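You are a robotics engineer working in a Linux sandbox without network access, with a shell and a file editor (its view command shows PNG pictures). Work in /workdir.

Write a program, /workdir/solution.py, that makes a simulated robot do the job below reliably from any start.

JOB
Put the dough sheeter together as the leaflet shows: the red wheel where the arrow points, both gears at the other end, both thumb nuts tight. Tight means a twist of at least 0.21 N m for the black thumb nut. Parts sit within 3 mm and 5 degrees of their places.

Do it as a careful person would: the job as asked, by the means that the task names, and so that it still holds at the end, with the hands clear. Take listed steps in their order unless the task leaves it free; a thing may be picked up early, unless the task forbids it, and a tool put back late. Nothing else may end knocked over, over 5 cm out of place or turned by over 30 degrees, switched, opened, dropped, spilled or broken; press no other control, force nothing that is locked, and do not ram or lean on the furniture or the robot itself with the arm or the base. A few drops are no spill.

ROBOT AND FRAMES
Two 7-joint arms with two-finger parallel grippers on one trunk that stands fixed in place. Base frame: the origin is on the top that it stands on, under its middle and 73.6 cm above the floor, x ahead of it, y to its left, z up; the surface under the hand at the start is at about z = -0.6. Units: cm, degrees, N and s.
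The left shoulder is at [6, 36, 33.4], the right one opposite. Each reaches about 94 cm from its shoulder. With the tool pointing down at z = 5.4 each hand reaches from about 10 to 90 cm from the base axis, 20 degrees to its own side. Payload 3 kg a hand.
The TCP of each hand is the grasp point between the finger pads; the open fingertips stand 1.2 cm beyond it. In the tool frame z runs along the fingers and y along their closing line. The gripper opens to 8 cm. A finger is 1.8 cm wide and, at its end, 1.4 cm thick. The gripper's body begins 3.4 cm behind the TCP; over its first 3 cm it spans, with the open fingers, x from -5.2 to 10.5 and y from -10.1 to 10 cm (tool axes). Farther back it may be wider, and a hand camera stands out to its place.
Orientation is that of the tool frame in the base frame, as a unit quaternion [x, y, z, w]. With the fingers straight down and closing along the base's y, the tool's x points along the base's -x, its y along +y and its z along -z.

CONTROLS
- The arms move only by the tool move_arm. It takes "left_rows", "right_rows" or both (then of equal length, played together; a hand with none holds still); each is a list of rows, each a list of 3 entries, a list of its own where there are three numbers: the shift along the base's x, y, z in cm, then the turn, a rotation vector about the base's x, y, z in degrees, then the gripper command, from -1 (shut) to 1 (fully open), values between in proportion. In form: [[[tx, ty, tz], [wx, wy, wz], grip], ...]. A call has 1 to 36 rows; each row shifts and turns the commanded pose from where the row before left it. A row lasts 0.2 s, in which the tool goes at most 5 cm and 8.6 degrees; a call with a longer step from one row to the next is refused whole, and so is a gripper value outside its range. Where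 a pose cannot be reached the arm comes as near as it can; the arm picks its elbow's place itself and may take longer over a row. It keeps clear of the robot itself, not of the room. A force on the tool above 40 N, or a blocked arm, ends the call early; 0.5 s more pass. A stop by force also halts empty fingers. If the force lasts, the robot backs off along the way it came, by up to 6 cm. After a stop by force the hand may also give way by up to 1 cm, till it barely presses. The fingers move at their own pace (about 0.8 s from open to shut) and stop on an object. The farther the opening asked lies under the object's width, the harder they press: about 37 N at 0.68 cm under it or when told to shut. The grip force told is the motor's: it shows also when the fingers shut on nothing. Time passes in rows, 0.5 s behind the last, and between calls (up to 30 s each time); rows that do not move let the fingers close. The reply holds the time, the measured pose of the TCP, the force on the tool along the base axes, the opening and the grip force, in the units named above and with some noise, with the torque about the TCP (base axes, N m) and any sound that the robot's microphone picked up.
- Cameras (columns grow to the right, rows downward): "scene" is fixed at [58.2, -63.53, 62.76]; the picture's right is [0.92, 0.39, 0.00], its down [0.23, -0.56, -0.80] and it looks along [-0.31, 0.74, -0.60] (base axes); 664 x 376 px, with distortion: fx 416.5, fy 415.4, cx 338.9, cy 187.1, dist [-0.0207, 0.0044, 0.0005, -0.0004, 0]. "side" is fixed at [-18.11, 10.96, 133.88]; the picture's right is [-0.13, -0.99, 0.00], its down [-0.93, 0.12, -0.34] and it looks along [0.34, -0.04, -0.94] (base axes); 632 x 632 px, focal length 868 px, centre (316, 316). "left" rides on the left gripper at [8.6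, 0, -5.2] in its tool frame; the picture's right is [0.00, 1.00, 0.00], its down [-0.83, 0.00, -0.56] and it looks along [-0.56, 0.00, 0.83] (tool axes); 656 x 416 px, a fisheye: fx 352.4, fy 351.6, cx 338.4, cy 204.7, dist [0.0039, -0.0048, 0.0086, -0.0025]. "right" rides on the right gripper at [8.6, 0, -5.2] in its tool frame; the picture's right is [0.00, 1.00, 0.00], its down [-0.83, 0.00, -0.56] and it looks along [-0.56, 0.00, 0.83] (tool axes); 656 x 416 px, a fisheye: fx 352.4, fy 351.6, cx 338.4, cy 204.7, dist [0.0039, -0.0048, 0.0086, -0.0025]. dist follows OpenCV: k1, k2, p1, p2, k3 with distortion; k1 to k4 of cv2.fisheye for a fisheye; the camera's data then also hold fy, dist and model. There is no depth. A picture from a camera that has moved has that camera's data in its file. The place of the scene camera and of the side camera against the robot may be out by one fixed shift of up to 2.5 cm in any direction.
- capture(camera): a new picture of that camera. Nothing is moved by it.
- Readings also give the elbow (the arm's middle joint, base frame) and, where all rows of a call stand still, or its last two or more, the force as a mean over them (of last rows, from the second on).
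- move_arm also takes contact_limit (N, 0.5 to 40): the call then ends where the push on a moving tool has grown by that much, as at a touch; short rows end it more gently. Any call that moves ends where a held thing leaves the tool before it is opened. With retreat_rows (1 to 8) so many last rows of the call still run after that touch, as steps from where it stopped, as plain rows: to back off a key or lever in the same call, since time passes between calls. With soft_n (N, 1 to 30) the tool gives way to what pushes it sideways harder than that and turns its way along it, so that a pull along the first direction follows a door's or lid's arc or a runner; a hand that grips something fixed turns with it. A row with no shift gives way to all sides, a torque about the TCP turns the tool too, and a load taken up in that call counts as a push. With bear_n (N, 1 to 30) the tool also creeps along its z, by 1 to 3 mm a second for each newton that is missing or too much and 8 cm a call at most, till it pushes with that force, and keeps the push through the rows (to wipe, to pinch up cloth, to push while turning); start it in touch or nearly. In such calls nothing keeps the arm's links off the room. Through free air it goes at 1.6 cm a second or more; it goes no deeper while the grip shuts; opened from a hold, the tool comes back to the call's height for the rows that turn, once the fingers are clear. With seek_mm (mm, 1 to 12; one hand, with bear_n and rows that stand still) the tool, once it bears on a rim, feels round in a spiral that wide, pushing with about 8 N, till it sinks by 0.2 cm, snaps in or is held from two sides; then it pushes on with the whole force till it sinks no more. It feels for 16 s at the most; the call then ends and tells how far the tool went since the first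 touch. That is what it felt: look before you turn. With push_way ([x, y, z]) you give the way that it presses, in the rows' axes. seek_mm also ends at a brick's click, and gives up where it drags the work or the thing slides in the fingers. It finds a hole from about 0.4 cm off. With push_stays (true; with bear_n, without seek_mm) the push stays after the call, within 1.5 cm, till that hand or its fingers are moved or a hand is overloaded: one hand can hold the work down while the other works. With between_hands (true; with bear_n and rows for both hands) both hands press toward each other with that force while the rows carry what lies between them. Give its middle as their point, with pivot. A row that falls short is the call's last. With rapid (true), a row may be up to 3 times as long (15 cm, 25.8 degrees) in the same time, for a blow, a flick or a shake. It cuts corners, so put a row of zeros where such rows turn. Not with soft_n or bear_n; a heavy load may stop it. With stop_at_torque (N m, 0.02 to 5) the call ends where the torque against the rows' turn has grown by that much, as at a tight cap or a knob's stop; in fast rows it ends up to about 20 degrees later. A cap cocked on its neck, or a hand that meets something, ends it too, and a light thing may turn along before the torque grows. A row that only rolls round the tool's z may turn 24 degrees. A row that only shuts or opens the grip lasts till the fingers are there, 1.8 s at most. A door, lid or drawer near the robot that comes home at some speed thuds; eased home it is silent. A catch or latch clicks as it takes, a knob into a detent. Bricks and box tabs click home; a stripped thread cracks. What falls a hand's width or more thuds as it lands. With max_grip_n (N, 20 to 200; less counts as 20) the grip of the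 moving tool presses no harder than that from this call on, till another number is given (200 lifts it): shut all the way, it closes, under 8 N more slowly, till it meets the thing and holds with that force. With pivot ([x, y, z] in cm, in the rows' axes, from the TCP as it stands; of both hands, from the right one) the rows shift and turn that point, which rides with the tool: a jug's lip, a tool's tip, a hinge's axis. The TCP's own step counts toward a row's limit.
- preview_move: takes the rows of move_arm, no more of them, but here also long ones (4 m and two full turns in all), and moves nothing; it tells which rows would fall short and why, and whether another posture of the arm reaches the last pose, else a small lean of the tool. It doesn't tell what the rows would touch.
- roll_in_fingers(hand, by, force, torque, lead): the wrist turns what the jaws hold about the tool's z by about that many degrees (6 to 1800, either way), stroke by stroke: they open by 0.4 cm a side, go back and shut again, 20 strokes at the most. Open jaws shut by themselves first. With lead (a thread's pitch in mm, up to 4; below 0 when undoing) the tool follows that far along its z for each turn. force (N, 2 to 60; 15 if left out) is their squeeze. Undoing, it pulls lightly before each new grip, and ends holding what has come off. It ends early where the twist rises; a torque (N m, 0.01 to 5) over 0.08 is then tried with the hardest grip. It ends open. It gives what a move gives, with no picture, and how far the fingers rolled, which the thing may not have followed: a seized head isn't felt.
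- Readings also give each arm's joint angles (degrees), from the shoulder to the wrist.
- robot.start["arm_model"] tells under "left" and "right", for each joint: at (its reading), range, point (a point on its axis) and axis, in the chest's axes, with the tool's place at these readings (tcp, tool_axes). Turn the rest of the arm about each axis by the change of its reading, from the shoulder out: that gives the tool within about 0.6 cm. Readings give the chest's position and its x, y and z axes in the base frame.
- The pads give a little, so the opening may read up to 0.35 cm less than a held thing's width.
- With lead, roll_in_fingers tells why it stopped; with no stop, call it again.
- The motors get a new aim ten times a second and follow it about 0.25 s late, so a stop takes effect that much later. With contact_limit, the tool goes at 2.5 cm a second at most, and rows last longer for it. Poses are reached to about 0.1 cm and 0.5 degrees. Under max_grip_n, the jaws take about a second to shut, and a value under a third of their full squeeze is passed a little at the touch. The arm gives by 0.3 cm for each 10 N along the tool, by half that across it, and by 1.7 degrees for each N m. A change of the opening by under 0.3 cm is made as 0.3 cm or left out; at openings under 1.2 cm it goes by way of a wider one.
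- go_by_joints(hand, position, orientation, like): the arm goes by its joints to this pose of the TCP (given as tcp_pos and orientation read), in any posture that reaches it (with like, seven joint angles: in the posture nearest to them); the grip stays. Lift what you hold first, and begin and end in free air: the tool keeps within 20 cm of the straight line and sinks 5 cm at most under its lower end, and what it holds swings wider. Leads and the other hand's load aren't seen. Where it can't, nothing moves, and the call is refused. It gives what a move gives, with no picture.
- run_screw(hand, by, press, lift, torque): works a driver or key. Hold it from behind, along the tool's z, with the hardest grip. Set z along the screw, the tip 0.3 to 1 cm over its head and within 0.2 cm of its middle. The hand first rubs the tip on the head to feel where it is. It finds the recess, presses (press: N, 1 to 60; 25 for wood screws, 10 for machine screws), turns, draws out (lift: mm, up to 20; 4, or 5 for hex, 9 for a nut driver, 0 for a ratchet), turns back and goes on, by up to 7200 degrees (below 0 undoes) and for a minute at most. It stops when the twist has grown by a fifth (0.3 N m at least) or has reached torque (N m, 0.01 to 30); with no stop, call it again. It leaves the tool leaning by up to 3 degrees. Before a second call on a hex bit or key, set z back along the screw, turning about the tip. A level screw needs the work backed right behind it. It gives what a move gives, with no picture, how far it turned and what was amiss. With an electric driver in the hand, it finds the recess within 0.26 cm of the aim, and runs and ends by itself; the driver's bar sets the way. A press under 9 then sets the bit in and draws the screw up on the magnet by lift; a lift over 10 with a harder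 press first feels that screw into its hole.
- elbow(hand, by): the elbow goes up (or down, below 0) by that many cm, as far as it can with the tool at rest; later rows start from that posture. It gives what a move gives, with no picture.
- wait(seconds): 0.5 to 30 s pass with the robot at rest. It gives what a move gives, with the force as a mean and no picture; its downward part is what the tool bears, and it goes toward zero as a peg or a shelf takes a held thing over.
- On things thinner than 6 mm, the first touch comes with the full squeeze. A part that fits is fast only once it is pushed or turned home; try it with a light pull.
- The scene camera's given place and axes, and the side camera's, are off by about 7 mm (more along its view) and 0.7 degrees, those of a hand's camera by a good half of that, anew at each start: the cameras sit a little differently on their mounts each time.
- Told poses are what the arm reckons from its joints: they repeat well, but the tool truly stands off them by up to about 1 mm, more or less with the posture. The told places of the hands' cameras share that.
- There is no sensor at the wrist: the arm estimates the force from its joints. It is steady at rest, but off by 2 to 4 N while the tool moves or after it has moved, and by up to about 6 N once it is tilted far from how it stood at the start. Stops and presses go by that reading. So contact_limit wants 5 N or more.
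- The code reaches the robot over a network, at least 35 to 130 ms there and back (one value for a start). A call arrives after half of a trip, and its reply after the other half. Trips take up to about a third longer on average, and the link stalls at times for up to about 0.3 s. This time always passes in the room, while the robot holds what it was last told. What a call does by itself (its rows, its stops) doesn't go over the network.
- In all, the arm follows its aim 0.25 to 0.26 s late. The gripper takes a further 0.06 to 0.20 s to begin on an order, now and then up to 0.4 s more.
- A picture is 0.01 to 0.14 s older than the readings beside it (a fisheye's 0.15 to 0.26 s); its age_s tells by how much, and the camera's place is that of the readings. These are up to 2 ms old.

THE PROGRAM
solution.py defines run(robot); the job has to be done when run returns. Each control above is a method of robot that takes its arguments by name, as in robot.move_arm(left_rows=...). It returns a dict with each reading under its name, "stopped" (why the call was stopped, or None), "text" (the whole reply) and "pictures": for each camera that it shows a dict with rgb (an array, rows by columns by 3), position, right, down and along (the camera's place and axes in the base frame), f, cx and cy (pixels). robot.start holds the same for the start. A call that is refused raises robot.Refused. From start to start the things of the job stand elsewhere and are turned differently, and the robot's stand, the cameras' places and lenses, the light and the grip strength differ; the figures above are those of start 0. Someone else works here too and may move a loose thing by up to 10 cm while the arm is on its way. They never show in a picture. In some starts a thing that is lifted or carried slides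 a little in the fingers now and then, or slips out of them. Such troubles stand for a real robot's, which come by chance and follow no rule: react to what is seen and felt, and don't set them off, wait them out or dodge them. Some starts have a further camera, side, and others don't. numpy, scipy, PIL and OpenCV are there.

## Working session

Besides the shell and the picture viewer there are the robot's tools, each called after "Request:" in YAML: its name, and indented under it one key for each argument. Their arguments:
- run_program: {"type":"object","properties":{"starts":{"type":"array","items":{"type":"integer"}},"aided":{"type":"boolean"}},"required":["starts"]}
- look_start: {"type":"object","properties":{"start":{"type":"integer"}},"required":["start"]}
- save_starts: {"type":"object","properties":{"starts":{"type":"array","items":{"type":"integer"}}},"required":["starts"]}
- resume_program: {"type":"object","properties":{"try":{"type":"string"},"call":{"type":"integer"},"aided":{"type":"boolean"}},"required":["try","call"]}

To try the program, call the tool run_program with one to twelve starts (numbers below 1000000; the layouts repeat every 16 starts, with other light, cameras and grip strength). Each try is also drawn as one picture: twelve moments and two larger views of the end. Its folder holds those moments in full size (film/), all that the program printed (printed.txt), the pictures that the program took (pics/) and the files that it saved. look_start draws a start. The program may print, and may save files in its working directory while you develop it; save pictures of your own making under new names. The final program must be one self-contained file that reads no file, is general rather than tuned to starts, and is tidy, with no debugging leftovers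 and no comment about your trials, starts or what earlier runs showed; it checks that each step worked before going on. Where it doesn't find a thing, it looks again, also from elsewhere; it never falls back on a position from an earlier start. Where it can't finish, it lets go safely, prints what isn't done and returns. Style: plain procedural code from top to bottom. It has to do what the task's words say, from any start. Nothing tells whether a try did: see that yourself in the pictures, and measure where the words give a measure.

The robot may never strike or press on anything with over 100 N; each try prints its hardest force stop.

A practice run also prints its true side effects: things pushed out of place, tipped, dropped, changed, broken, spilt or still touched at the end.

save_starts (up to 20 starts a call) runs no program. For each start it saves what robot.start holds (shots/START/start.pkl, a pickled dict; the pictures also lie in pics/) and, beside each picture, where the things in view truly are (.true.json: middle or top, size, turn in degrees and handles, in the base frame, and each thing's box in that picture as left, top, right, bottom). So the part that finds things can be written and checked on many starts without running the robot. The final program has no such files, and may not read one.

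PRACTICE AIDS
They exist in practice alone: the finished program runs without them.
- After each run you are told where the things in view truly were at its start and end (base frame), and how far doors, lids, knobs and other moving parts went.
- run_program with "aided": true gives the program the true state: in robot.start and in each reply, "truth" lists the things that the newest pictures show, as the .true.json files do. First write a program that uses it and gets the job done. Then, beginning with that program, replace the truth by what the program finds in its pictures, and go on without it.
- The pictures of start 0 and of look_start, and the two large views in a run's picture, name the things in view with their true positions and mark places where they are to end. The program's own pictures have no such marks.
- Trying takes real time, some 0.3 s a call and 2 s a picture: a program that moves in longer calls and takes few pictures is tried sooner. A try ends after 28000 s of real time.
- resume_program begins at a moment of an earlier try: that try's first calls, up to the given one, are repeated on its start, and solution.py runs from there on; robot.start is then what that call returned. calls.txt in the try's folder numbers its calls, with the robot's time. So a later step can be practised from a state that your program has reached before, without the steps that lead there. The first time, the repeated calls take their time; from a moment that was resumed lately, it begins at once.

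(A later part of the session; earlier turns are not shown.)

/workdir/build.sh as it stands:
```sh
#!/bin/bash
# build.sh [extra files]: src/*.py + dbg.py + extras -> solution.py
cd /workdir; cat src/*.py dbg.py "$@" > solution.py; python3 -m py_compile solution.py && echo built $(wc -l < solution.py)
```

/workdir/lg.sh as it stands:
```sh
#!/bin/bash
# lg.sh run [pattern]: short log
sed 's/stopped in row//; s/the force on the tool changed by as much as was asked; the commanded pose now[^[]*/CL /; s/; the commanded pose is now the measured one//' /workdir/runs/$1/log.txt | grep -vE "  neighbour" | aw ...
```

```bash
cd /workdir && ./lg.sh 032_start38 . 220; cat sv.py
```

```text
[ 905    4] == checkpoint 18 step 8 clock 1337.8 MB 143
[ 912    5] inspect nut ['v176', 'v177'] 0.5 [42.36 35.17  1.23] [ 0.05 -0.01  0.04] [ 0.05 -0.27 -0.96]
[ 913    6] plan nut left shift 45.8 tilt 7 [-0.34  0.   -0.83] 5.0 7.5 0
[ 916    6] still there v178 0.43 0.9 [-0.02  0.01 -0.  ] 0.2
[ 920    6] still there v179 0.42 0.8 [ 0.01 -0.03 -0.  ] 0.4
[ 922    6] take left True [ 0.02  0.05 -0.05]
[ 923    6] closed 3.01 2.99 [-0.8, -0.9, 0.3] 29.1
[ 929    6] lifted 3.01 [0.3, -1.1, 0.2] [0.05, -0.13, -0.13]
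[ 930    6] seat v180 0.48 [-0.02  0.02  0.03] [0.67 1.54 0.11]
[ 934    8] refused left [  3.6   2.3  -2.6 158.1   7.1  26.4  67.2] [ 20.78  -0.4    0.   133.72  96.82  80.23 -52.73] it found no way there; nothing moved
[ 940    8] meeting [array([ 20.78,  -0.4 ,   0.  , 133.72,  96.82,  80.23, -52.73]), array([   7.29,   -2.49,    0.  ,  135.9 ,   87.51,   90.03, -132.45])] [-0.22  0.    1.69] [ 0.32  0.01 -0.95] 2.994256304573574
[ 947    8] seat v181 0.58 [ 0.07 -0.01  0.2 ] [-0.61 -0.52 -0.22]
[ 953    8] facing v182 [-0.01  0.02  3.02]
[ 959    8] passing 3.07 [-0.04  0.01  0.01] [1.2, 0.4, 1.0] v183
[ 969    8] seat v184 0.72 [-0.21  0.01 -0.  ] [-1.9   0.71 -0.01]
[ 982    8] laid [ 48.   -23.    -0.08] [ 0.07  0.08 -0.09]
[ 986    8] == checkpoint 19 step 8 clock 1411.9 MB 157
[ 991    9] inspect nut ['v185', 'v186'] 0.65 [ 48.   -22.97  -0.07] [-0.    0.03  0.01] [0. 0. 1.]
[ 991    9] plan nut right exact 5.6 tilt 0 [0.   0.   1.16] 5.0 7.5 0
[ 996    9] still there v187 0.62 1.0 [-0.04 -0.05 -0.  ] 0.1
[1000    9] still there v188 0.48 0.95 [-0.04 -0.04 -0.01] 0.3
[1002    9] take right True [ 0.08  0.04 -0.03]
[1003    9] closed 3.02 2.99 [-1.2, 1.0, -0.3] 28.5
[1008    9] lifted 3.02 [0.1, 1.1, -1.6] [-0.08, 0.06, 0.0]
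[1009   10] seat v189 0.67 [-0.13  0.02 -0.  ] [0.08 0.84 0.01]
[1015   10] put in nut height 4.5 entry 1.36 short 0 tilt 1 [  49.61    1.89    0.    137.72    0.06   41.21 -174.73]
[1016   10] seat v190 0.72 [-0.01  0.01  0.01] [-0.1  -0.47  0.  ]
[1016   10] frame v190 0.51 [0.02 0.01 0.02] [ 0.06 -0.03 -0.01]
[1021   10] seat v191 0.75 [-0.01 -0.    0.01] [-0.11 -0.33  0.  ]
[1021   10] frame v191 0.58 [-0.05  0.01 -0.  ] [ 0.01 -0.   -0.22]
[1026   10]   ! start_thread glide right  10 (right hand): CL [37.78  1.37 16.8 ] off [ 0.04 -0.01  0.58] 0.1 F [-2.2, 2.3, -1.6] w 3.01
[1026   10] touch [0.05 0.05 1.3 ]
[1035   10] bear 200 [37.67  1.3  15.13] [-5.7, -0.6, 7.0] [-0.2, -0.04, -0.09] None
[1036   10] seat v192 0.69 [-0.05 -0.   -0.03] [-0.09  1.19  0.  ]
[1084   10] rolled 720 720.0 None [-0.01  0.01  1.4 ] 4.72 [ 31.6   7.   17.7 139.6  -3.9  33.5  28.6]
[1085   10] nut height v193 0.54 0.57 [0.01 0.03 0.51]
[1131   10] rolled 720 720.0 None [0.01 0.04 1.3 ] 4.72 [ 29.    7.6  20.3 138.9  -6.   34.6  30.4]
[1133   10] nut height v194 0.26 0.56 [-0.01  0.01  0.23]
[1182   10]   ! put_in run_down right the twist at the wrist rose to the torque asked for [37.65  1.24 15.26] off [0. 0. 0.] 0.0 F [0.5, 2.8, -0.6] w 4.74
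[1182   10] rolled 720 562.0 the twist at the wrist rose to the torque asked for [-0.06 -0.02  0.9 ] 4.74 [ 25.6   8.1  23.5 139.6  -6.   33.1   4. ]
[1183   10] nut height v195 0.04 0.59 [0.   0.06 0.04]
[1193   10] twists -0.05 [0.4  0.47 0.34 0.51]
[1201   11] seated ['v196', 'v197'] 0.58 [0.01 0.01 0.04] 0.07
[1202   11] == checkpoint 20 step 9 clock 1640.1 MB 159
[1212   11] inspect plate ['v198', 'v199'] 0.67 [44.45 -5.66 -0.92] [-0.06  0.01 -0.02] [0. 0. 1.]
[1213   13] plan plate right exact 12.4 tilt 10 [5.67 2.04 2.56] 1.7 9.0 0
[1217   13] still there v200 0.69 0.96 [ 0.04 -0.    0.01] 0.1
[1220   13] still there v201 0.7 0.88 [ 0.02 -0.   -0.01] 0.2
[1223   13] take right True [ 0.05 -0.04 -0.  ]
[1224   13] closed 0.46 0.51 [-0.9, 0.6, 0.7] 28.6
[1229   13] lifted 0.46 [-1.4, 2.1, 0.0] [-0.08, 0.02, -0.09]
[1230   13] seat v202 0.66 [-0.07  0.03 -0.04] [-0.12 -0.02  0.09]
[1237   14] put in plate height 12.0 entry 0.69 short 0 tilt 10 [ 68.23  10.68   0.   125.41 -14.23  42.11  84.29]
[1238   14] seat v203 0.72 [ 0.01 -0.01  0.04] [-0.28  3.01 -0.07]
[1238   14] frame v203 0.62 [ 0.02  0.02 -0.03] [-0.02  0.02  0.14]
[1246   14] seat v204 0.71 [ 0.01  0.   -0.  ] [-0.01 -0.01  0.02]
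[1246   14] frame v204 0.54 [ 0.03  0.03 -0.09] [ 0.01 -0.03 -0.15]
[1251   14] push (0, 0) [-0.    0.08  0.15] [-0.8, 0.2, 9.1] [-0.04, 0.06, -0.05] v205
[1259   14] seated ['v206', 'v207'] 0.68 [0.02 0.05 0.06] 0.1
[1260   14] == checkpoint 21 step 10 clock 1705.4 MB 159
[1267   14] inspect plate ['v208', 'v209'] 0.61 [67.16 35.2  -0.88] [ 0.02 -0.04 -0.02] [0. 0. 1.]
[1267   15] plan plate left exact 10.1 tilt 10 [5.67 2.04 2.56] 2.5 7.5 0
[1271   15] still there v210 0.77 0.41 [-0.06 -0.    0.  ] 0.1
[1274   15] still there v211 0.68 0.55 [ 0.04 -0.04  0.01] 0.1
[1277   15] take left True [-0.02  0.01 -0.06]
[1278   15] closed 0.46 0.51 [-1.2, -1.6, 0.6] 28.6
[1281   15]   ! rise glide left  10 (left hand): the held thing left the tool [66.42 41.14  9.19] off [-0.   -0.01  0.01] 0.3 F [-0.6, -1.9, 0.8] w 0.0
[1298   20] candidate plate [65.56 37.81 -0.9 ] 0.47 0
[1300   20] == checkpoint 22 step 10 clock 1759.5 MB 181
[1306   20] inspect plate ['v216', 'v217'] 0.68 [65.6  37.75 -0.89] [ 0.05 -0.06  0.02] [0. 0. 1.]
[1307   21] plan plate left exact 10.1 tilt 10 [5.67 2.04 2.56] 2.5 7.5 0
[1310   21] still there v218 0.76 0.47 [-0.03 -0.   -0.  ] 0.1
[1313   21] still there v219 0.71 0.54 [ 0.02 -0.02 -0.  ] 0.1
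[1315   21] take left True [-0.01  0.02 -0.07]
[1316   21] closed 0.46 0.51 [0.0, -1.6, 0.1] 29.0
[1321   21] lifted 0.46 [-0.8, -2.3, -0.4] [0.28, -0.33, 0.09]
[1322   21] seat v220 0.71 [0.01 0.01 0.  ] [-0.1   0.08  0.07]
[1329   21] put in plate height 12.0 entry 0.69 short 0 tilt 10 [  39.77    6.94    0.    128.1     6.8    53.58 -150.31]
[1330   21] seat v221 0.75 [0.01 0.02 0.03] [-0.01 -0.16 -0.05]
[1330   21] frame v221 0.58 [-0.01 -0.01  0.  ] [ 0.01 -0.02 -0.08]
[1338   21] seat v222 0.79 [-0. -0.  0.] [-0.02  0.03  0.06]
[1338   21] frame v222 0.48 [ 0.05 -0.02 -0.02] [-0.01 -0.   -0.32]
[1346   21] push (0, 0) [ 0.08 -0.05  0.07] [-2.4, -0.6, 6.9] [0.08, -0.03, -0.01] v223
[1354   21] seated ['v224', 'v225'] 0.66 [ 0.05 -0.08  0.04] 0.14
[1374   23] last look bridge 0.57 [ 0.02 -0.02 -0.  ] 0.9762165
[1374   23] last look plate 0.72 [-0.    0.06  0.05] 0.837709
[1374   23] last look nut 0.56 [-0.    0.02  0.04] 1.0
[1374   23] last look nut 0.6 [-0.03  0.    0.05] 0.95310086
[1374   23] last look plate 0.69 [-0.01 -0.05  0.05] 0.54363394
"""sv.py run view... : overlays of the job's things on saved views"""
exec(open('/workdir/off.py').read())
def state(d,n):
    job=pickle.load(open('%s/s%03d.pkl'%(d,n),'rb'))
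    for t in job['things']:
        fresh(t)
    return job
def rundir(r): return glob.glob('/workdir/runs/%s*'%r)[0] if '_' not in r else '/workdir/runs/'+r
if __name__=='__main__':
    d=rundir(sys.argv[1]); ims=[]; plain='-p' in sys.argv
    for n in [int(a) for a in sys.argv[2:] if a[0]!='-']:
        v=load_view('%s/v%03d.pkl'%(d,n)); job=state(d,n)
        ims.append(overlay(job,v,[] if plain else [t for t in job['things'] if t['kind'] in KINDS]))
    grid(ims,2 if len(ims)<7 else 3,'/workdir/v/a.png')
```

```bash
cd /workdir && python3 sv.py 032_start38 181 182 183 184 -p
```

```text
(no output)
```

View /workdir/v/a.png

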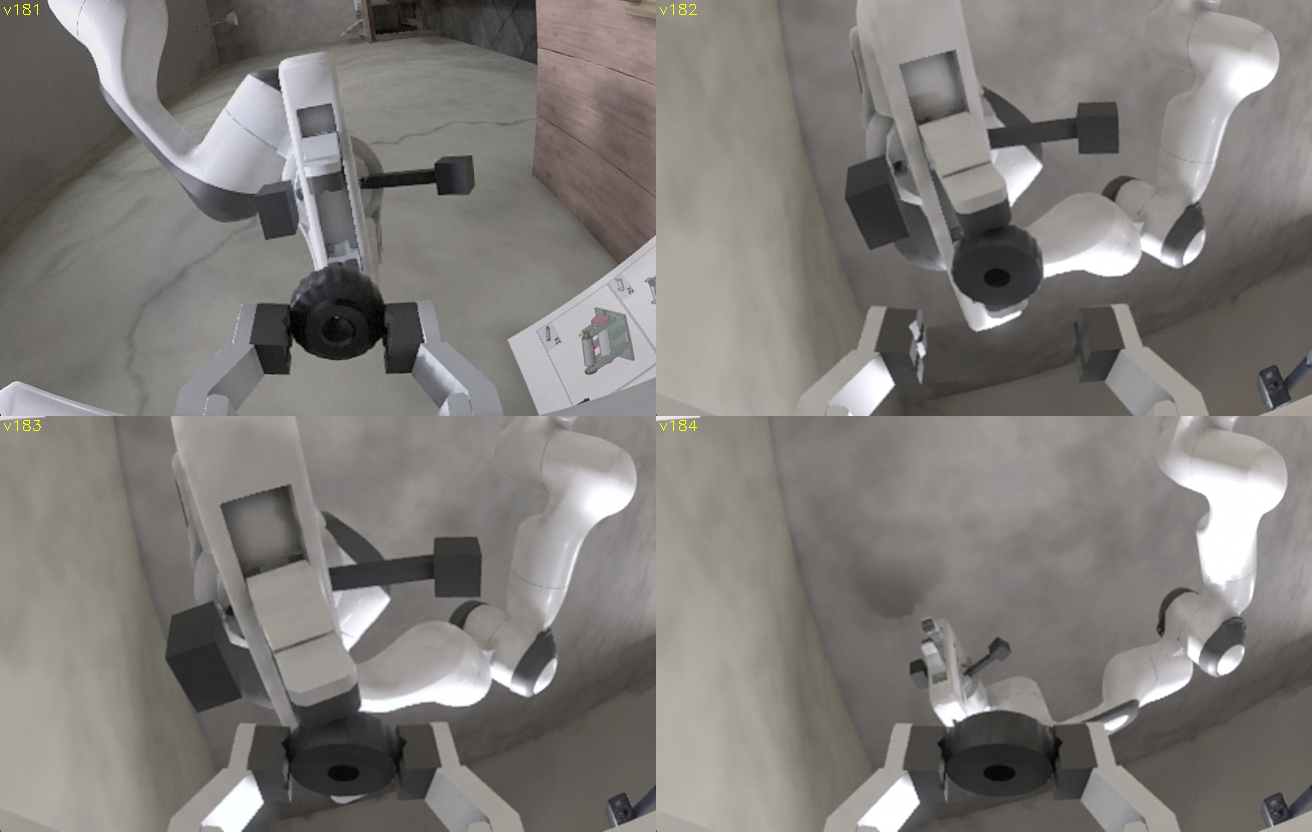

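```bash
cd /workdir && ./build.sh
```

```text
built 2657
```

Request:
run_program:
  starts: [42,38,32,33,35,39,41,43,44,46]

```text
start 42: the program ran to its end; ended at 2170 s after 967 calls; force stops 0; side effects: none; picture: runs/033_start42/film.png
truly, at the start (base frame, cm): wheel roller middle [14.2, -16.8, 2.3], turned -176.0 degrees; plain roller middle [41.1, -17.2, 4.4], turned -110.0 degrees; brass block middle [46.4, 50.7, 0.4], turned -150.0 degrees; brass block middle [15.5, 21.5, 0.3], turned 153.0 degrees; brass block middle [32.3, 60.8, 0.3], turned -3.0 degrees; brass block middle [34.4, 5.0, 1.2], turned -58.0 degrees; green bridge middle [44.5, 22.3, 1.4], turned 122.0 degrees; white feed plate middle [51.8, 42.2, 0.4], turned -95.0 degrees; white feed plate middle [14.0, 8.0, 0.4], turned 31.0 degrees; black thumb nut middle [36.2, 55.4, 0.4], turned 143.0 degrees; black thumb nut middle [36.1, 41.7, 1.0], turned -118.0 degrees; leaflet middle [61.5, 13.7, 11.9], turned -94.0 degrees; sheeter parts board middle [33.1, 42.3, 0.1], turned -94.0 degrees; roller rest middle [36.2, -16.2, 1.9], turned -110.0 degrees
truly, at the end (base frame, cm): wheel roller middle [33.6, 14.2, 5.0], turned -94.0 degrees; plain roller middle [33.8, 16.4, 9.5], turned -94.0 degrees; brass block middle [33.2, 8.0, 11.7], turned -94.0 degrees; brass block middle [34.2, 23.4, 7.3], turned -94.0 degrees; brass block middle [34.2, 23.3, 11.7], turned 86.0 degrees; brass block middle [33.1, 8.0, 7.3], turned -94.0 degrees; green bridge middle [33.7, 15.7, 14.5], turned 86.0 degrees; white feed plate middle [40.1, 15.3, 7.7], turned -94.0 degrees; white feed plate middle [27.4, 16.2, 7.7], turned 86.0 degrees; black thumb nut middle [35.4,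 7.8, 14.7], turned 43.0 degrees; black thumb nut middle [32.1, 23.5, 14.7], turned -75.0 degrees
The nut slipped out of the fingers; looking for it.
The dough sheeter is put together.

start 38: the program ran to its end; ended at 1687 s after 738 calls; force stops 0; side effects: none; picture: runs/033_start38/film.png
truly, at the start (base frame, cm): wheel roller middle [11.9, -12.0, 2.3], turned 85.0 degrees; plain roller middle [34.5, -17.2, 4.3], turned -96.0 degrees; brass block middle [17.3, 9.5, 0.3], turned 107.0 degrees; brass block middle [26.1, 50.3, 0.3], turned 43.0 degrees; brass block middle [33.6, 50.5, 0.3], turned 88.0 degrees; brass block middle [23.5, 38.8, 0.3], turned -156.0 degrees; green bridge middle [46.4, 24.4, 2.1], turned 65.0 degrees; white feed plate middle [67.1, 35.2, 0.4], turned 77.0 degrees; white feed plate middle [44.5, -5.7, 0.4], turned 33.0 degrees; black thumb nut middle [36.4, 43.3, 0.9], turned -114.0 degrees; black thumb nut middle [33.9, 31.9, 0.9], turned -179.0 degrees; leaflet middle [64.0, 6.3, 11.7], turned -96.0 degrees; sheeter parts board middle [37.5, 32.8, 0.0], turned -92.0 degrees; roller rest middle [29.6, -17.4, 1.8], turned -96.0 degrees
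truly, at the end (base frame, cm): wheel roller middle [36.1, 7.6, 4.9], turned -96.0 degrees; plain roller middle [36.4, 9.8, 9.3], turned -96.0 degrees; brass block middle [37.0, 16.6, 7.1], turned -96.0 degrees; brass block middle [35.5, 1.5, 11.5], turned -96.0 degrees; brass block middle [37.0, 16.6, 11.5], turned -95.0 degrees; brass block middle [35.6, 1.5, 7.1], turned -97.0 degrees; green bridge middle [36.3, 9.0, 14.3], turned 84.0 degrees; white feed plate middle [42.6, 8.4, 7.6], turned -96.0 degrees; white feed plate middle [30.0, 9.7, 7.6], turned -96.0 degrees; black thumb nut middle [37.7, 1.3, 14.4], turned 100.0 degrees; black thumb nut middle [34.9, 16.8, 14.4], turned -52.0 degrees
The block slipped out of the fingers; looking for it.
The nut slipped out of the fingers; looking for it.
The nut slipped out of the fingers; looking for it.
The dough sheeter is put together.

start 32: the program ran to its end; ended at 1554 s after 663 calls; force stops 0; side effects: none; picture: runs/033_start32/film.png
truly, at the start (base frame, cm): wheel roller middle [13.4, -9.2, 2.4], turned 93.0 degrees; plain roller middle [33.8, -24.1, 4.4], turned -96.0 degrees; brass block middle [41.0, 18.8, 1.6], turned 91.0 degrees; brass block middle [27.7, 6.9, 1.3], turned -144.0 degrees; brass block middle [18.6, 8.8, 0.5], turned 43.0 degrees; brass block middle [35.3, -3.7, 1.3], turned 33.0 degrees; green bridge middle [39.4, 32.2, 2.7], turned 90.0 degrees; white feed plate middle [46.4, -2.6, 0.6], turned 83.0 degrees; white feed plate middle [44.2, -19.1, 0.6], turned -78.0 degrees; black thumb nut middle [3.6, 21.1, 0.2], turned 140.0 degrees; black thumb nut middle [28.9, 19.2, 1.2], turned -11.0 degrees; leaflet middle [60.9, -2.7, 12.3], turned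 -91.0 degrees; sheeter parts board middle [33.7, 29.1, 0.4], turned -82.0 degrees
truly, at the end (base frame, cm): wheel roller middle [33.1, -1.0, 5.0], turned -91.0 degrees; plain roller middle [33.1, 1.2, 9.2], turned -91.0 degrees; brass block middle [33.2, 7.7, 7.1], turned 89.0 degrees; brass block middle [33.2, 7.7, 11.3], turned -91.0 degrees; brass block middle [33.0, -6.9, 7.1], turned 88.0 degrees; brass block middle [33.0, -6.9, 11.3], turned -91.0 degrees; green bridge middle [33.1, 0.5, 13.9], turned 89.0 degrees; white feed plate middle [27.1, 0.6, 7.5], turned 89.0 degrees; white feed plate middle [39.2, 0.4, 7.5], turned 89.0 degrees; black thumb nut middle [35.0, -6.9, 14.1], turned -143.0 degrees; black thumb nut middle [31.1, 7.7, 14.1], turned -9.0 degrees
The dough sheeter is put together.

start 33: the program ran to its end; ended at 1448 s after 702 calls; force stops 0; side effects: none; picture: runs/033_start33/film.png
truly, at the start (base frame, cm): wheel roller middle [27.0, -20.5, 2.8], turned 173.0 degrees; plain roller middle [29.4, -40.4, 4.7], turned -120.0 degrees; brass block middle [38.8, 31.5, 2.0], turned -149.0 degrees; brass block middle [24.7, 19.0, 2.0], turned -36.0 degrees; brass block middle [17.1, -5.7, 1.0], turned 6.0 degrees; brass block middle [14.2, 3.9, 1.0], turned -116.0 degrees; green bridge middle [35.4, 19.0, 3.0], turned 62.0 degrees; white feed plate middle [58.3, 20.6, 1.1], turned 78.0 degrees; white feed plate middle [43.2, -36.3, 1.1], turned -124.0 degrees; black thumb nut middle [28.6, 26.3, 1.6], turned 77.0 degrees; black thumb nut middle [49.4, -0.1, 0.7], turned 170.0 degrees; leaflet middle [62.7, -11.5, 13.4], turned -92.0 degrees; sheeter parts board middle [29.1, 21.9, 0.8], turned -103.0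 degrees; roller rest middle [25.3, -38.8, 2.4], turned -120.0 degrees
truly, at the end (base frame, cm): wheel roller middle [35.4, -10.0, 5.2], turned -93.0 degrees; plain roller middle [35.6, -7.9, 9.2], turned -93.0 degrees; brass block middle [35.1, -15.5, 11.2], turned 88.0 degrees; brass block middle [35.9, -1.8, 11.2], turned -93.0 degrees; brass block middle [35.9, -1.7, 7.2], turned 87.0 degrees; brass block middle [35.1, -15.5, 7.2], turned 87.0 degrees; green bridge middle [35.6, -8.6, 13.7], turned -93.0 degrees; white feed plate middle [41.2, -8.9, 7.6], turned 87.0 degrees; white feed plate middle [29.8, -8.4, 7.6], turned -93.0 degrees; black thumb nut middle [37.1, -15.6, 13.8], turned -10.0 degrees; black thumb nut middle [33.9, -1.7, 13.8], turned 138.0 degrees
The dough sheeter is put together.

start 35: the program ran to its end; ended at 1393 s after 627 calls; force stops 0; side effects: none; picture: runs/033_start35/film.png
truly, at the start (base frame, cm): wheel roller middle [17.8, -2.8, 2.7], turned 122.0 degrees; plain roller middle [33.5, -28.6, 4.6], turned -106.0 degrees; brass block middle [16.0, 26.2, 0.8], turned -115.0 degrees; brass block middle [6.8, 15.2, 0.8], turned 108.0 degrees; brass block middle [39.9, 28.2, 1.7], turned 139.0 degrees; brass block middle [28.8, 48.0, 0.8], turned 49.0 degrees; green bridge middle [40.6, 16.5, 2.0], turned -180.0 degrees; white feed plate middle [54.1, 29.1, 0.9], turned 108.0 degrees; white feed plate middle [47.8, -27.5, 0.9], turned -37.0 degrees; black thumb nut middle [35.9, 38.2, 1.4], turned 156.0 degrees; black thumb nut middle [29.9, 30.4, 1.4], turned -41.0 degrees; leaflet middle [62.6, 1.2, 12.4], turned -90.0 degrees; sheeter parts board middle [32.3, 27.9, 0.5], turned -92.0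 degrees
truly, at the end (base frame, cm): wheel roller middle [34.8, -0.3, 5.2], turned -90.0 degrees; plain roller middle [34.8, 1.9, 9.5], turned -90.0 degrees; brass block middle [34.7, -6.2, 11.6], turned 90.0 degrees; brass block middle [34.7, -6.2, 7.4], turned 90.0 degrees; brass block middle [34.7, 8.5, 7.4], turned 90.0 degrees; brass block middle [34.7, 8.5, 11.6], turned -90.0 degrees; green bridge middle [34.7, 1.2, 14.3], turned -90.0 degrees; white feed plate middle [40.9, 1.1, 7.8], turned 89.0 degrees; white feed plate middle [28.7, 1.2, 7.8], turned -90.0 degrees; black thumb nut middle [36.8, -6.1, 14.4], turned -63.0 degrees; black thumb nut middle [32.6, 8.5, 14.4], turned 87.0 degrees
The block slipped out of the fingers; looking for it.
The dough sheeter is put together.

start 39: the program ran to its end; ended at 1358 s after 607 calls; force stops 0; side effects: none; picture: runs/033_start39/film.png
truly, at the start (base frame, cm): wheel roller middle [18.1, -8.5, 2.6], turned 177.0 degrees; plain roller middle [38.7, -17.3, 4.5], turned -63.0 degrees; brass block middle [6.6, 19.9, 0.8], turned -138.0 degrees; brass block middle [43.3, 9.1, 0.8], turned -110.0 degrees; brass block middle [36.3, 33.7, 1.9], turned 145.0 degrees; brass block middle [21.9, 33.3, 1.9], turned 53.0 degrees; green bridge middle [48.1, 39.5, 1.1], turned 174.0 degrees; white feed plate middle [13.8, 8.3, 0.9], turned -104.0 degrees; white feed plate middle [44.7, 0.1, 0.9], turned -77.0 degrees; black thumb nut middle [28.5, 40.8, 1.6], turned -23.0 degrees; black thumb nut middle [28.5, 27.4, 1.6], turned 121.0 degrees; leaflet middle [58.2, 14.6, 13.1], turned -85.0 degrees
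truly, at the end (base frame, cm): wheel roller middle [31.5, 1.8, 5.1], turned -85.0 degrees; plain roller middle [31.4, 3.9, 9.2], turned -85.0 degrees; brass block middle [32.0, -3.8, 7.1], turned -85.0 degrees; brass block middle [30.8, 10.2, 7.1], turned -85.0 degrees; brass block middle [30.7, 10.1, 11.2], turned -85.0 degrees; brass block middle [32.1, -3.8, 11.2], turned -85.0 degrees; green bridge middle [31.4, 3.2, 13.7], turned 95.0 degrees; white feed plate middle [25.6, 2.6, 7.5], turned 96.0 degrees; white feed plate middle [37.3, 3.6, 7.5], turned -84.0 degrees; black thumb nut middle [34.0, -3.6, 13.9], turned 33.0 degrees; black thumb nut middle [28.8, 9.9, 13.9], turned 0.0 degrees
The dough sheeter is put together.

start 41: the program ran to its end; ended at 1265 s after 575 calls; force stops 0; side effects: none; picture: runs/033_start41/film.png
truly, at the start (base frame, cm): wheel roller middle [21.8, -17.9, 3.0], turned 177.0 degrees; plain roller middle [36.8, -14.7, 4.5], turned -87.0 degrees; brass block middle [24.1, 22.8, 0.7], turned 57.0 degrees; brass block middle [19.2, 35.2, 1.8], turned -77.0 degrees; brass block middle [15.6, 16.8, 0.7], turned 34.0 degrees; brass block middle [56.4, 40.4, 0.7], turned 180.0 degrees; green bridge middle [31.8, 43.6, 2.9], turned 115.0 degrees; white feed plate middle [43.0, 38.7, 0.8], turned -89.0 degrees; white feed plate middle [54.8, -20.6, 0.8], turned 149.0 degrees; black thumb nut middle [22.5, 28.1, 1.4], turned 88.0 degrees; black thumb nut middle [41.2, 26.0, 0.4], turned -7.0 degrees; leaflet middle [59.1, 12.1, 12.6], turned -84.0 degrees; sheeter parts board middle [25.4, 38.9, 0.6], turned -84.0 degrees; roller rest middle [32.3, -15.6, 2.2], turned -87.0 degrees
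truly, at the end (base frame, cm): wheel roller middle [31.5, 8.0, 5.2], turned -84.0 degrees; plain roller middle [31.4, 10.1, 9.4], turned -84.0 degrees; brass block middle [30.6, 16.6, 7.3], turned -84.0 degrees; brass block middle [30.7, 16.6, 11.5], turned 96.0 degrees; brass block middle [32.1, 2.1, 7.3], turned -84.0 degrees; brass block middle [32.1, 2.2, 11.5], turned -84.0 degrees; green bridge middle [31.4, 9.5, 14.1], turned 96.0 degrees; white feed plate middle [25.4, 8.7, 7.7], turned -84.0 degrees; white feed plate middle [37.4, 10.0, 7.7], turned -85.0 degrees; black thumb nut middle [28.6, 16.4, 14.2], turned -72.0 degrees; black thumb nut middle [34.2, 2.4, 14.2], turned 131.0 degrees
The dough sheeter is put together.

start 43: the program ran to its end; ended at 1344 s after 647 calls; force stops 0; side effects: none; picture: runs/033_start43/film.png
truly, at the start (base frame, cm): wheel roller middle [5.1, -17.8, 3.2], turned 153.0 degrees; plain roller middle [22.2, -16.6, 4.7], turned -74.0 degrees; brass block middle [20.7, 29.8, 1.0], turned -11.0 degrees; brass block middle [20.9, 41.0, 1.0], turned 61.0 degrees; brass block middle [19.8, 9.3, 1.0], turned -23.0 degrees; brass block middle [14.6, 14.0, 1.0], turned 16.0 degrees; green bridge middle [44.8, 12.4, 2.1], turned -62.0 degrees; white feed plate middle [55.6, 27.9, 1.1], turned 11.0 degrees; white feed plate middle [48.9, -4.5, 1.1], turned 84.0 degrees; black thumb nut middle [42.4, 33.2, 1.7], turned -18.0 degrees; black thumb nut middle [27.4, 21.9, 1.6], turned 164.0 degrees; leaflet middle [63.4, 0.1, 13.2], turned -93.0 degrees; sheeter parts board middle [35.9, 30.2, 0.8], turned -94.0 degrees
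truly, at the end (base frame, cm): wheel roller middle [35.5, 0.1, 5.3], turned -93.0 degrees; plain roller middle [35.7, 2.2, 9.4], turned -93.0 degrees; brass block middle [35.3, -5.6, 11.4], turned 87.0 degrees; brass block middle [35.9, 8.5, 11.4], turned -93.0 degrees; brass block middle [36.0, 8.6, 7.3], turned -93.0 degrees; brass block middle [35.2, -5.6, 7.3], turned -93.0 degrees; green bridge middle [35.6, 1.5, 14.0], turned -93.0 degrees; white feed plate middle [41.5, 1.2, 7.7], turned -93.0 degrees; white feed plate middle [29.7, 1.8, 7.7], turned 87.0 degrees; black thumb nut middle [37.3, -5.7, 14.1], turned -162.0 degrees; black thumb nut middle [33.9, 8.6, 14.1], turned -137.0 degrees
The dough sheeter is put together.

start 44: the program ran to its end; ended at 1470 s after 677 calls; force stops 0; side effects: none; picture: runs/033_start44/film.png
truly, at the start (base frame, cm): wheel roller middle [17.0, -19.7, 2.8], turned 141.0 degrees; plain roller middle [36.7, -27.3, 4.3], turned -79.0 degrees; brass block middle [28.2, 41.4, 0.6], turned -113.0 degrees; brass block middle [16.3, 1.1, 0.6], turned 162.0 degrees; brass block middle [11.0, 22.3, 0.6], turned 26.0 degrees; brass block middle [22.3, 29.3, 1.5], turned 154.0 degrees; green bridge middle [38.8, 20.7, 2.6], turned -92.0 degrees; white feed plate middle [50.4, 26.0, 0.7], turned -34.0 degrees; white feed plate middle [54.8, -38.1, 0.7], turned 159.0 degrees; black thumb nut middle [27.0, 19.0, 1.2], turned 156.0 degrees; black thumb nut middle [36.8, 8.6, 0.3], turned -105.0 degrees; leaflet middle [57.8, -2.0, 12.1], turned -82.0 degrees; sheeter parts board middle [30.8, 23.3, 0.4], turned -85.0 degrees; roller rest middle [32.5, -28.8, 2.0], turned -79.0 degrees
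truly, at the end (base frame, cm): wheel roller middle [35.6, -4.3, 4.8], turned -85.0 degrees; plain roller middle [35.5, -2.2, 8.9], turned -85.0 degrees; brass block middle [36.1, -9.9, 10.9], turned -85.0 degrees; brass block middle [34.9, 4.0, 6.8], turned 95.0 degrees; brass block middle [36.1, -9.9, 6.8], turned 95.0 degrees; brass block middle [35.0, 4.0, 10.9], turned -85.0 degrees; green bridge middle [35.6, -2.9, 13.4], turned -86.0 degrees; white feed plate middle [29.8, -3.4, 7.3], turned 95.0 degrees; white feed plate middle [41.3, -2.4, 7.3], turned -85.0 degrees; black thumb nut middle [38.1, -9.7, 13.5], turned -77.0 degrees; black thumb nut middle [33.0, 3.8, 13.5], turned 126.0 degrees
The dough sheeter is put together.

start 46: the program ran to its end; ended at 1448 s after 642 calls; force stops 0; side effects: none; picture: runs/033_start46/film.png
truly, at the start (base frame, cm): wheel roller middle [16.9, -5.9, 2.1], turned -120.0 degrees; plain roller middle [29.7, -15.8, 4.1], turned -110.0 degrees; brass block middle [21.8, 25.9, 0.4], turned -87.0 degrees; brass block middle [19.3, 19.7, 0.4], turned -30.0 degrees; brass block middle [10.7, 21.2, 0.4], turned 18.0 degrees; brass block middle [46.4, 17.7, 0.4], turned 110.0 degrees; green bridge middle [39.9, 45.6, 2.4], turned -65.0 degrees; white feed plate middle [54.3, 46.0, 0.5], turned -18.0 degrees; white feed plate middle [41.7, -15.2, 0.5], turned -90.0 degrees; black thumb nut middle [33.0, 56.7, 0.4], turned 79.0 degrees; black thumb nut middle [35.5, 35.8, 1.0], turned -81.0 degrees; leaflet middle [61.2, 15.0, 12.0], turned -87.0 degrees; sheeter parts board middle [31.6, 42.9, 0.2], turned -69.0 degrees
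truly, at the end (base frame, cm): wheel roller middle [33.5, 12.2, 4.7], turned -87.0 degrees; plain roller middle [33.4, 14.2, 8.8], turned -87.0 degrees; brass block middle [33.0, 20.6, 6.7], turned 93.0 degrees; brass block middle [33.0, 20.6, 10.8], turned -87.0 degrees; brass block middle [33.8, 6.5, 10.8], turned -88.0 degrees; brass block middle [33.8, 6.5, 6.7], turned 93.0 degrees; green bridge middle [33.5, 13.6, 13.4], turned -87.0 degrees; white feed plate middle [39.3, 13.9, 7.1], turned -87.0 degrees; white feed plate middle [27.6, 13.2, 7.1], turned -87.0 degrees; black thumb nut middle [35.8, 6.6, 13.5], turned -130.0 degrees; black thumb nut middle [31.0, 20.5, 13.5], turned 95.0 degrees
The dough sheeter is put together.
```

```bash
cd /workdir && ./lg.sh 033_start42 . 200 | awk '/plan nut/{f=1} f' | grep -vE "still there|closed|lifted|take " | head -110
```

```text
[ 839   82] plan nut left shift 2.9 tilt 0 [0.   0.   0.86] 5.0 7.5 0
[ 858   82] seat v118 0.62 [-0.02  0.07  0.05] [-0.01  0.68  0.  ]
[ 872   86] refused left [111.38  20.95 -90.1  133.32   7.56  87.52 -69.21] [ 104.28   -1.09  -59.82  130.55   -2.13   80.4  -128.25] it found no way there; nothing moved
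[ 885   86] laid [20.   -9.    0.02] [ 0.04 -0.04 -0.04]
[ 888   86] == checkpoint 14 step 7 clock 891.1 MB 309
[ 897   87] inspect nut ['v119', 'v120'] 0.51 [36.16 55.39  0.46] [ 0.06  0.16 -0.11] [-0.11 -0.59  0.8 ]
[ 898   87] plan nut left shift 8.7 tilt 17 [-0.34  0.    1.05] 4.2 7.5 0
[ 912   88] seat v123 0.58 [0.03 0.08 0.02] [ 0.26 -0.04  0.07]
[ 918   89]   ! hop hop left stopped (left hand): the held thing left the tool [42.28 42.95 42.03] off [-12.8  19.3  -1.5] 73.0 F [-1.0, 1.0, 0.2] w 0.0
[ 918   89]   sound: heard: thud
[ 931   91] candidate nut [55.36 35.45  0.92] 0.25 130
[ 970  106] candidate nut [ 7.46 44.15  0.42] 0.33 43
[ 970  106] candidate nut [ 15.39 -35.51   0.64] 0.32 90
[ 970  106] candidate nut [ 15.4  -38.14   0.67] 0.31 83
[ 970  106] candidate nut [  7.69 -26.66   0.76] 0.28 132
[ 970  106] candidate nut [ 15.71 -27.39   0.59] 0.28 57
[ 970  106] candidate nut [32.46  4.31  2.03] 0.26 73
[ 970  106] candidate nut [74.95 65.43  0.23] 0.26 34
[1009  108] candidate nut [32.97  4.29  1.21] 0.29 93
[1053  152] candidate nut [74.92 65.32  0.03] 0.51 7
[1053  152] candidate nut [ 7.31 43.76  0.8 ] 0.3 108
[1053  152] candidate nut [  7.65 -26.69   0.74] 0.28 134
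[1053  152] candidate nut [ 8.34 27.71  0.79] 0.27 107
[1065  152] == checkpoint 15 step 7 clock 1066.5 MB 348
[1077  153] inspect nut ['v148', 'v149'] 0.63 [20.14 -9.07 -0.  ] [ 0.14 -0.07 -0.02] [-0.  0.  1.]
[1077  153] plan nut right exact 5.1 tilt 0 [0.   0.   0.86] 5.0 7.5 0
[1097  153] seat v152 0.65 [-0.08  0.03  0.  ] [0.11 0.45 0.  ]
[1104  154] put in nut height 4.5 entry 1.37 short 0 tilt 0 [ 66.35  25.13   0.   104.1   -0.04  50.32  20.4 ]
[1105  154] seat v153 0.64 [-0.01 -0.    0.01] [0.   0.24 0.  ]
[1105  154] frame v153 0.51 [ 0.04 -0.01  0.03] [-0.01 -0.02 -0.6 ]
[1109  154] seat v154 0.61 [-0.01 -0.01  0.01] [0.   0.04 0.  ]
[1109  154] frame v154 0.51 [ 0.02 -0.03  0.01] [ 0.01 -0.01 -0.61]
[1115  154]   ! start_thread glide right  10 (right hand): CL [32.03 23.41 16.49] off [0.09 0.08 0.3 ] 0.0 F [-0.6, 0.5, -0.7] w 3.09
[1115  154] touch [0.04 0.04 0.98]
[1121  154] bear -161 [32.07 23.45 15.49] [-2.5, -2.6, 6.4] [-0.04, -0.02, -0.26] None
[1130  154] bear 200 [32.08 23.48 15.4 ] [-1.9, -2.5, 4.2] [0.07, 0.21, 0.09] None
[1131  154] seat v155 0.61 [-0.07  0.01 -0.09] [0.33 0.66 0.  ]
[1178  154] rolled 720 720.0 None [-0.04  0.02  1.65] 4.84 [ 68.1  29.   -1.8 103.6   0.5  48.   59.6]
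[1180  154] nut height v156 0.61 0.57 [0.06 0.02 0.57]
[1223  154] rolled 720 720.0 None [ 0.04 -0.    1.27] 4.84 [ 58.9  29.6   8.3 103.8  -6.3  47.5  63.9]
[1224  154] nut height v157 0.32 0.54 [0.06 0.02 0.32]
[1273  154] rolled 720 720.0 None [0.04 0.02 1.11] 4.84 [ 56.6  29.9  10.8 103.9  -7.7  47.3  65.5]
[1274  154] nut height v158 0.07 0.51 [0.01 0.01 0.08]
[1300  154]   ! put_in run_down right the twist at the wrist rose to the torque asked for [32.08 23.43 15.57] off [0. 0. 0.] 0.0 F [-0.5, 1.0, -0.6] w 4.86
[1300  154] rolled 443 71.0 the twist at the wrist rose to the torque asked for [ 0.02 -0.04  0.96] 4.86 [ 43.7  32.   25.  104.2 -17.5  47.6 -16.7]
[1301  154] nut height v159 0.06 0.58 [-0.01  0.06  0.05]
[1315  154] twists -0.12 [0.29 0.12 0.38 0.37 0.48]
[1325  154] seated ['v160', 'v161'] 0.57 [-0.06  0.    0.09] 0.16
[1326  154] == checkpoint 16 step 8 clock 1355.9 MB 348
[1345  156] inspect nut ['v162', 'v163'] 0.54 [74.69 65.28  0.11] [-0.23 -0.04  0.08] [-0.05  0.06  1.  ]
[1347  159] cramped 1.02 0.77 0.28 [ -3.5 -31.    3.3  -0.6   2.    1.7   7.8]
[1347  159] cramped 0.96 0.6 0.28 [356.1 -33.6   6.3  -0.1   1.7   1.8   7.2]
[1352  163] dragging 0.58 [352.8 -37.1  -7.    0.3   1. ] [-5.  0.  0.]
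[1369  163] drag touch [ 0.06  0.03 -0.2 ] [-1.2, -0.8, 3.4] v165
[1370  163] drag pressed [ 0.05  0.03 -0.25] [-1.6, -1.8, 7.6]
[1375  164] dragged [-4.99  0.04 -0.7 ] [-0.5, 1.0, -0.4] v166
[1378  164] == checkpoint 17 step 8 clock 1422.3 MB 348
[1396  165] inspect nut ['v167', 'v168', 'v169'] 0 [69.41 65.31  0.11] [0. 0. 0.] [-0.05  0.06  1.  ]
[1407  166] candidate nut [75.19 65.34 -0.11] 0.66 1
[1408  166] == checkpoint 18 step 8 clock 1461.1 MB 348
[1421  168] inspect nut ['v174', 'v175'] 0.56 [75.05 65.34  0.02] [-0.14 -0.01  0.13] [0. 0. 1.]
[1424  170] cramped 0.83 0.67 0.16 [ -4.2 -33.2   4.4  -0.4   1.8   1.8   7.4]
[1424  170] cramped 0.77 0.6 0.14 [ -6.4 -34.    5.8  -0.2   1.9   1.9   7.2]
[1428  174] dragging 0.61 [174.3  55.6   6.    0.3   1. ] [-5.  0.  0.]
[1445  175]   ! creep glide left  6 (left hand): CL [73.28 60.38  2.43] off [-0.05  0.11  0.5 ] 0.5 F [-0.5, 0.6, 1.1] w 8.01
[1446  175] drag touch [-0.05  0.11  0.  ] [-0.5, 0.6, 1.1] v177
[1447  175] drag pressed [-0.02  0.1   0.  ] [0.9, 1.4, 3.8]
[1453  175] dragged [-5.09  0.05 -0.22] [0.6, 0.8, -0.7] v178
[1456  175] == checkpoint 19 step 8 clock 1521.7 MB 348
[1469  176] inspect nut ['v179', 'v180', 'v181'] 0.16 [71.94 65.83  1.53] [1.92 0.49 1.51] [-0.11 -0.05  0.99]
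[1488  178] candidate nut [74.37 65.71 -0.06] 0.6 3
[1489  178] == checkpoint 20 step 8 clock 1564.5 MB 348
[1498  179] inspect nut ['v186', 'v187'] 0.53 [74.43 65.69 -0.11] [ 0.06 -0.02 -0.05] [-0.  0.  1.]
[1500  181] cramped 0.75 0.56 0.12 [ 13.3 -33.8  -1.2  -0.8   1.6   1.9   6.7]
[1500  181] cramped 0.73 0.49 0.22 [190.7  49.7   1.    0.5  -1.6   2.1   6.7]
[1504  185] dragging 0.71 [355.6 -38.4  -7.5   0.1   1. ] [-5.  0.  0.]
[1519  185]   ! creep glide left  6 (left hand): CL [73.67 60.79  2.68] off [-0.    0.01  0.54] 0.4 F [-0.2, 1.3, 0.5] w 8.01
[1520  185] drag touch [-0.    0.01  0.04] [-0.2, 1.3, 0.5] v189
[1521  185] drag pressed [ 0.06 -0.05  0.04] [-0.1, 1.5, 3.5]
[1528  185] dragged [-4.87 -0.07  0.06] [2.2, 0.8, 3.7] v190
[1532  185] == checkpoint 21 step 8 clock 1611.8 MB 348
[1544  187] inspect nut ['v191', 'v192'] 0.52 [69.36 65.69 -0.  ] [-0.49 -0.06  0.1 ] [-0. -0.  1.]
[1544  187] plan nut left shift 21.9 tilt 40 [0.64 0.   0.87] 5.0 7.5 0
[1562  187] seat v195 0.59 [-0.03  0.03  0.06] [-1.46  1.12 -0.49]
[1580  188]   ! creep glide left  10 (left hand): CL [19.73 -5.65  1.27] off [-0.03 -0.05  0.64] 0.2 F [1.0, 0.3, 0.0] w 3.02
[1584  188]   ! creep glide left  4 (left hand): CL [19.75 -5.65  1.26] off [-0.01 -0.05  0.63] 0.3 F [0.7, 0.3, -0.3] w 3.02
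[1584  188] laid [20.   -5.    0.02] [-0.01 -0.05  0.33]
[1587  188] == checkpoint 22 step 8 clock 1672.3 MB 348
[1593  189] inspect nut ['v196', 'v197'] 0.59 [19.96 -4.99 -0.03] [-0.04  0.01 -0.04] [-0.  0.  1.]
[1593  189] plan nut left exact 5.3 tilt 0 [0.   0.   0.86] 5.0 7.5 0
[1611  190] seat v200 0.61 [-0.    0.08  0.03] [-0.    0.59  0.  ]
[1620  190] put in nut height 4.5 entry 1.37 short 0 tilt 1 [ 44.03 -11.32   0.   153.67  -0.96  37.44  70.77]
[1621  190] seat v201 0.63 [-0.   -0.    0.01] [0.02 0.23 0.  ]
[1621  190] frame v201 0.5 [-0.   -0.02  0.  ] [ 0.04 -0.06 -0.18]
[1625  190] seat v202 0.6 [ 0. -0.  0.] [-0.03 -0.01 -0.  ]
[1625  190] frame v202 0.49 [ 0.01 -0.03 -0.  ] [ 0.04 -0.03 -0.15]
[1631  190]   ! start_thread glide left  8 (left hand): CL [35.38  7.78 16.86] off [0.04 0.05 0.68] 0.3 F [0.1, 1.1, 0.0] w 3.07
[1631  190] touch [0.01 0.02 1.35]
[1638  190] bear 200 [35.31  7.76 15.48] [0.2, 1.3, 4.0] [0.12, 0.01, -0.24] None
[1639  190] seat v203 0.63 [ 0.   -0.02 -0.01] [-0.53 -0.    0.01]
[1683  190] rolled 720 720.0 None [0.01 0.01 1.58] 4.81 [  38.7   -5.5    5.4  154.4    0.4   31.6 -130.9]
[1684  190] nut height v204 0.65 0.56 [-0.   -0.04  0.7 ]
[1724  190] rolled 720 720.0 None [-0.    0.02  1.43] 4.78 [  34.5   -5.3    9.6  154.5    1.7   31.2 -132.5]
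[1725  190] nut height v205 0.45 0.56 [-0.04 -0.05  0.4 ]
[1767  190] rolled 720 720.0 None [-0.01  0.02  1.13] 4.78 [  32.8   -5.1   11.4  155.2    2.9   29.5 -133.9]
[1769  190] nut height v206 0.15 0.54 [ 0.01 -0.03  0.16]
[1791  190]   ! put_in run_down left the twist at the wrist rose to the torque asked for [35.36  7.84 15.71] off [0. 0. 0.] 0.0 F [-0.8, 1.2, -0.3] w 4.73
[1791  190] rolled 651 79.0 the twist at the wrist rose to the torque asked for [0.01 0.01 1.09] 4.73 [ 23.6  -5.1  20.8 154.8   3.7  30.    6.2]
[1792  190] nut height v207 0.13 0.51 [ 0.04 -0.01  0.07]
[1801  190] twists -0.22 [0.25 0.38 0.41 0.43]
```

```bash
cd /workdir && cat > an.sh <<'E'
#!/bin/bash
# an.sh run: oddities of all tries of a run
for d in /workdir/runs/$1_start*; do r=$(basename $d); echo "== $r plans $(grep -c '\] plan ' $d/log.txt)"; ./lg.sh $r "no route|no plan|take (left|right) False|doubtful|seated\?|brisk|meeting|push \((0|-?0.12), -?0.12\)|push \(-?0.12|left the tool|limit at| short \[|blocked" ${2:-170} | head -${3:-12}; done
E
chmod +x an.sh; ./an.sh 033 | grep -v "033_start42" | head -70
```

```text
== 033_start32 plans 15
[ 447  106] seat doubtful 0.25
== 033_start33 plans 15
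[ 217   36] take left False [ 0.28 -0.02  2.95]
[ 540   58] seat doubtful 0.54
[ 663   64] push (0, 0.12) [ 0.01 -0.02  1.77] [-4.3, 2.4, 4.4] [-0.2, 0.1, 0.18] v099
[ 669   64] push (0, -0.12) [-0.04 -0.06  0.3 ] [-2.8, 3.5, 4.4] [-0.31, 0.21, 0.09] v100
[ 714   68] meeting [array([ 23.04,  -4.11,   0.  , 138.61, 106.45,  73.78,  13.21]), array([   6.64,   -8.93,    0.  ,  144.26,   94.58,   85.33, -165.39])] [ 0.04 -0.  
[1048   77] brisk [0.09, 0.02, -0.15] [0.8, 0.6, -0.2]
[1304   79] brisk [-0.1, -0.17, 0.09] [0.3, 0.6, 0.9]
== 033_start35 plans 13
[ 488   48]   ! rise glide right  10 (right hand): the held thing left the tool [16.66 25.85  9.58] off [ -0.1    0.   -11.55] 0.4 F [-0.2, -0.4, -1.5] w 0.0
== 033_start38 plans 16
[ 548   85]   ! <genexpr> hop right stopped (right hand): the held thing left the tool [30.4   2.86 18.4 ] off [-5.14  1.4  -1.51] 18.8 F [-1.6, -1.2, -0.7] w 0.0
[ 927  136]   ! rise glide right  10 (right hand): the held thing left the tool [33.89 31.93  9.54] off [-0.08  0.04  0.  ] 0.2 F [-1.6, 1.3, 0.0] w 0.0
[ 965  139]   ! rise glide right  10 (right hand): the held thing left the tool [34.6  32.36  9.51] off [ 0.04 -0.05  0.03] 0.1 F [-2.3, 1.4, -1.2] w 0.0
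== 033_start39 plans 13
[ 913   65] take right False [ 0.58 -0.02  2.94]
== 033_start41 plans 11
[ 683   58] seat doubtful 0.22
[ 884   62] seat doubtful 0.53
[ 500   63] take left False [-0.04  0.    2.96]
[ 536   65] seat doubtful 0.37
[ 918   89]   ! hop hop left stopped (left hand): the held thing left the tool [42.28 42.95 42.03] off [-12.8  19.3  -1.5] 73.0 F [-1.0, 1.0, 0.2] w 0.0
[1866  193] push (0, 0.12) [0.14 0.16 0.7 ] [0.5, 0.0, 2.5] [0.08, 0.02, 0.21] v218
[1870  193] push (0, -0.12) [-0.13  0.17  0.71] [-0.3, 1.8, 1.0] [-0.23, -0.01, 0.04] v219
[1876  193] push (0.12, 0) [-0.01 -0.07  0.01] [-0.4, -0.8, 5.0] [-0.19, -0.07, 0.2] v220
== 033_start43 plans 14
[ 979   79] brisk [-0.23, 0.02, 0.02] [0.2, 0.8, 1.6]
== 033_start44 plans 14
[ 715   65] take right False [-0.06  0.02  2.97]
[ 961   69] brisk [-0.05, -0.1, 0.38] [-1.9, 0.8, -1.8]
[1257   72] brisk [0.11, -0.29, 0.33] [-1.6, 0.2, -1.7]
== 033_start46 plans 14
[ 270   38] seat doubtful 0.15
[ 627   55] meeting [array([ 22.89,  -3.91,   0.  , 138.27, 105.54,  74.03,  13.58]), array([   6.38,   -8.59,    0.  ,  143.77,   93.66,   85.7 , -165.37])] [ 0.   -0.  
[ 802   62] seat doubtful 0.25
```

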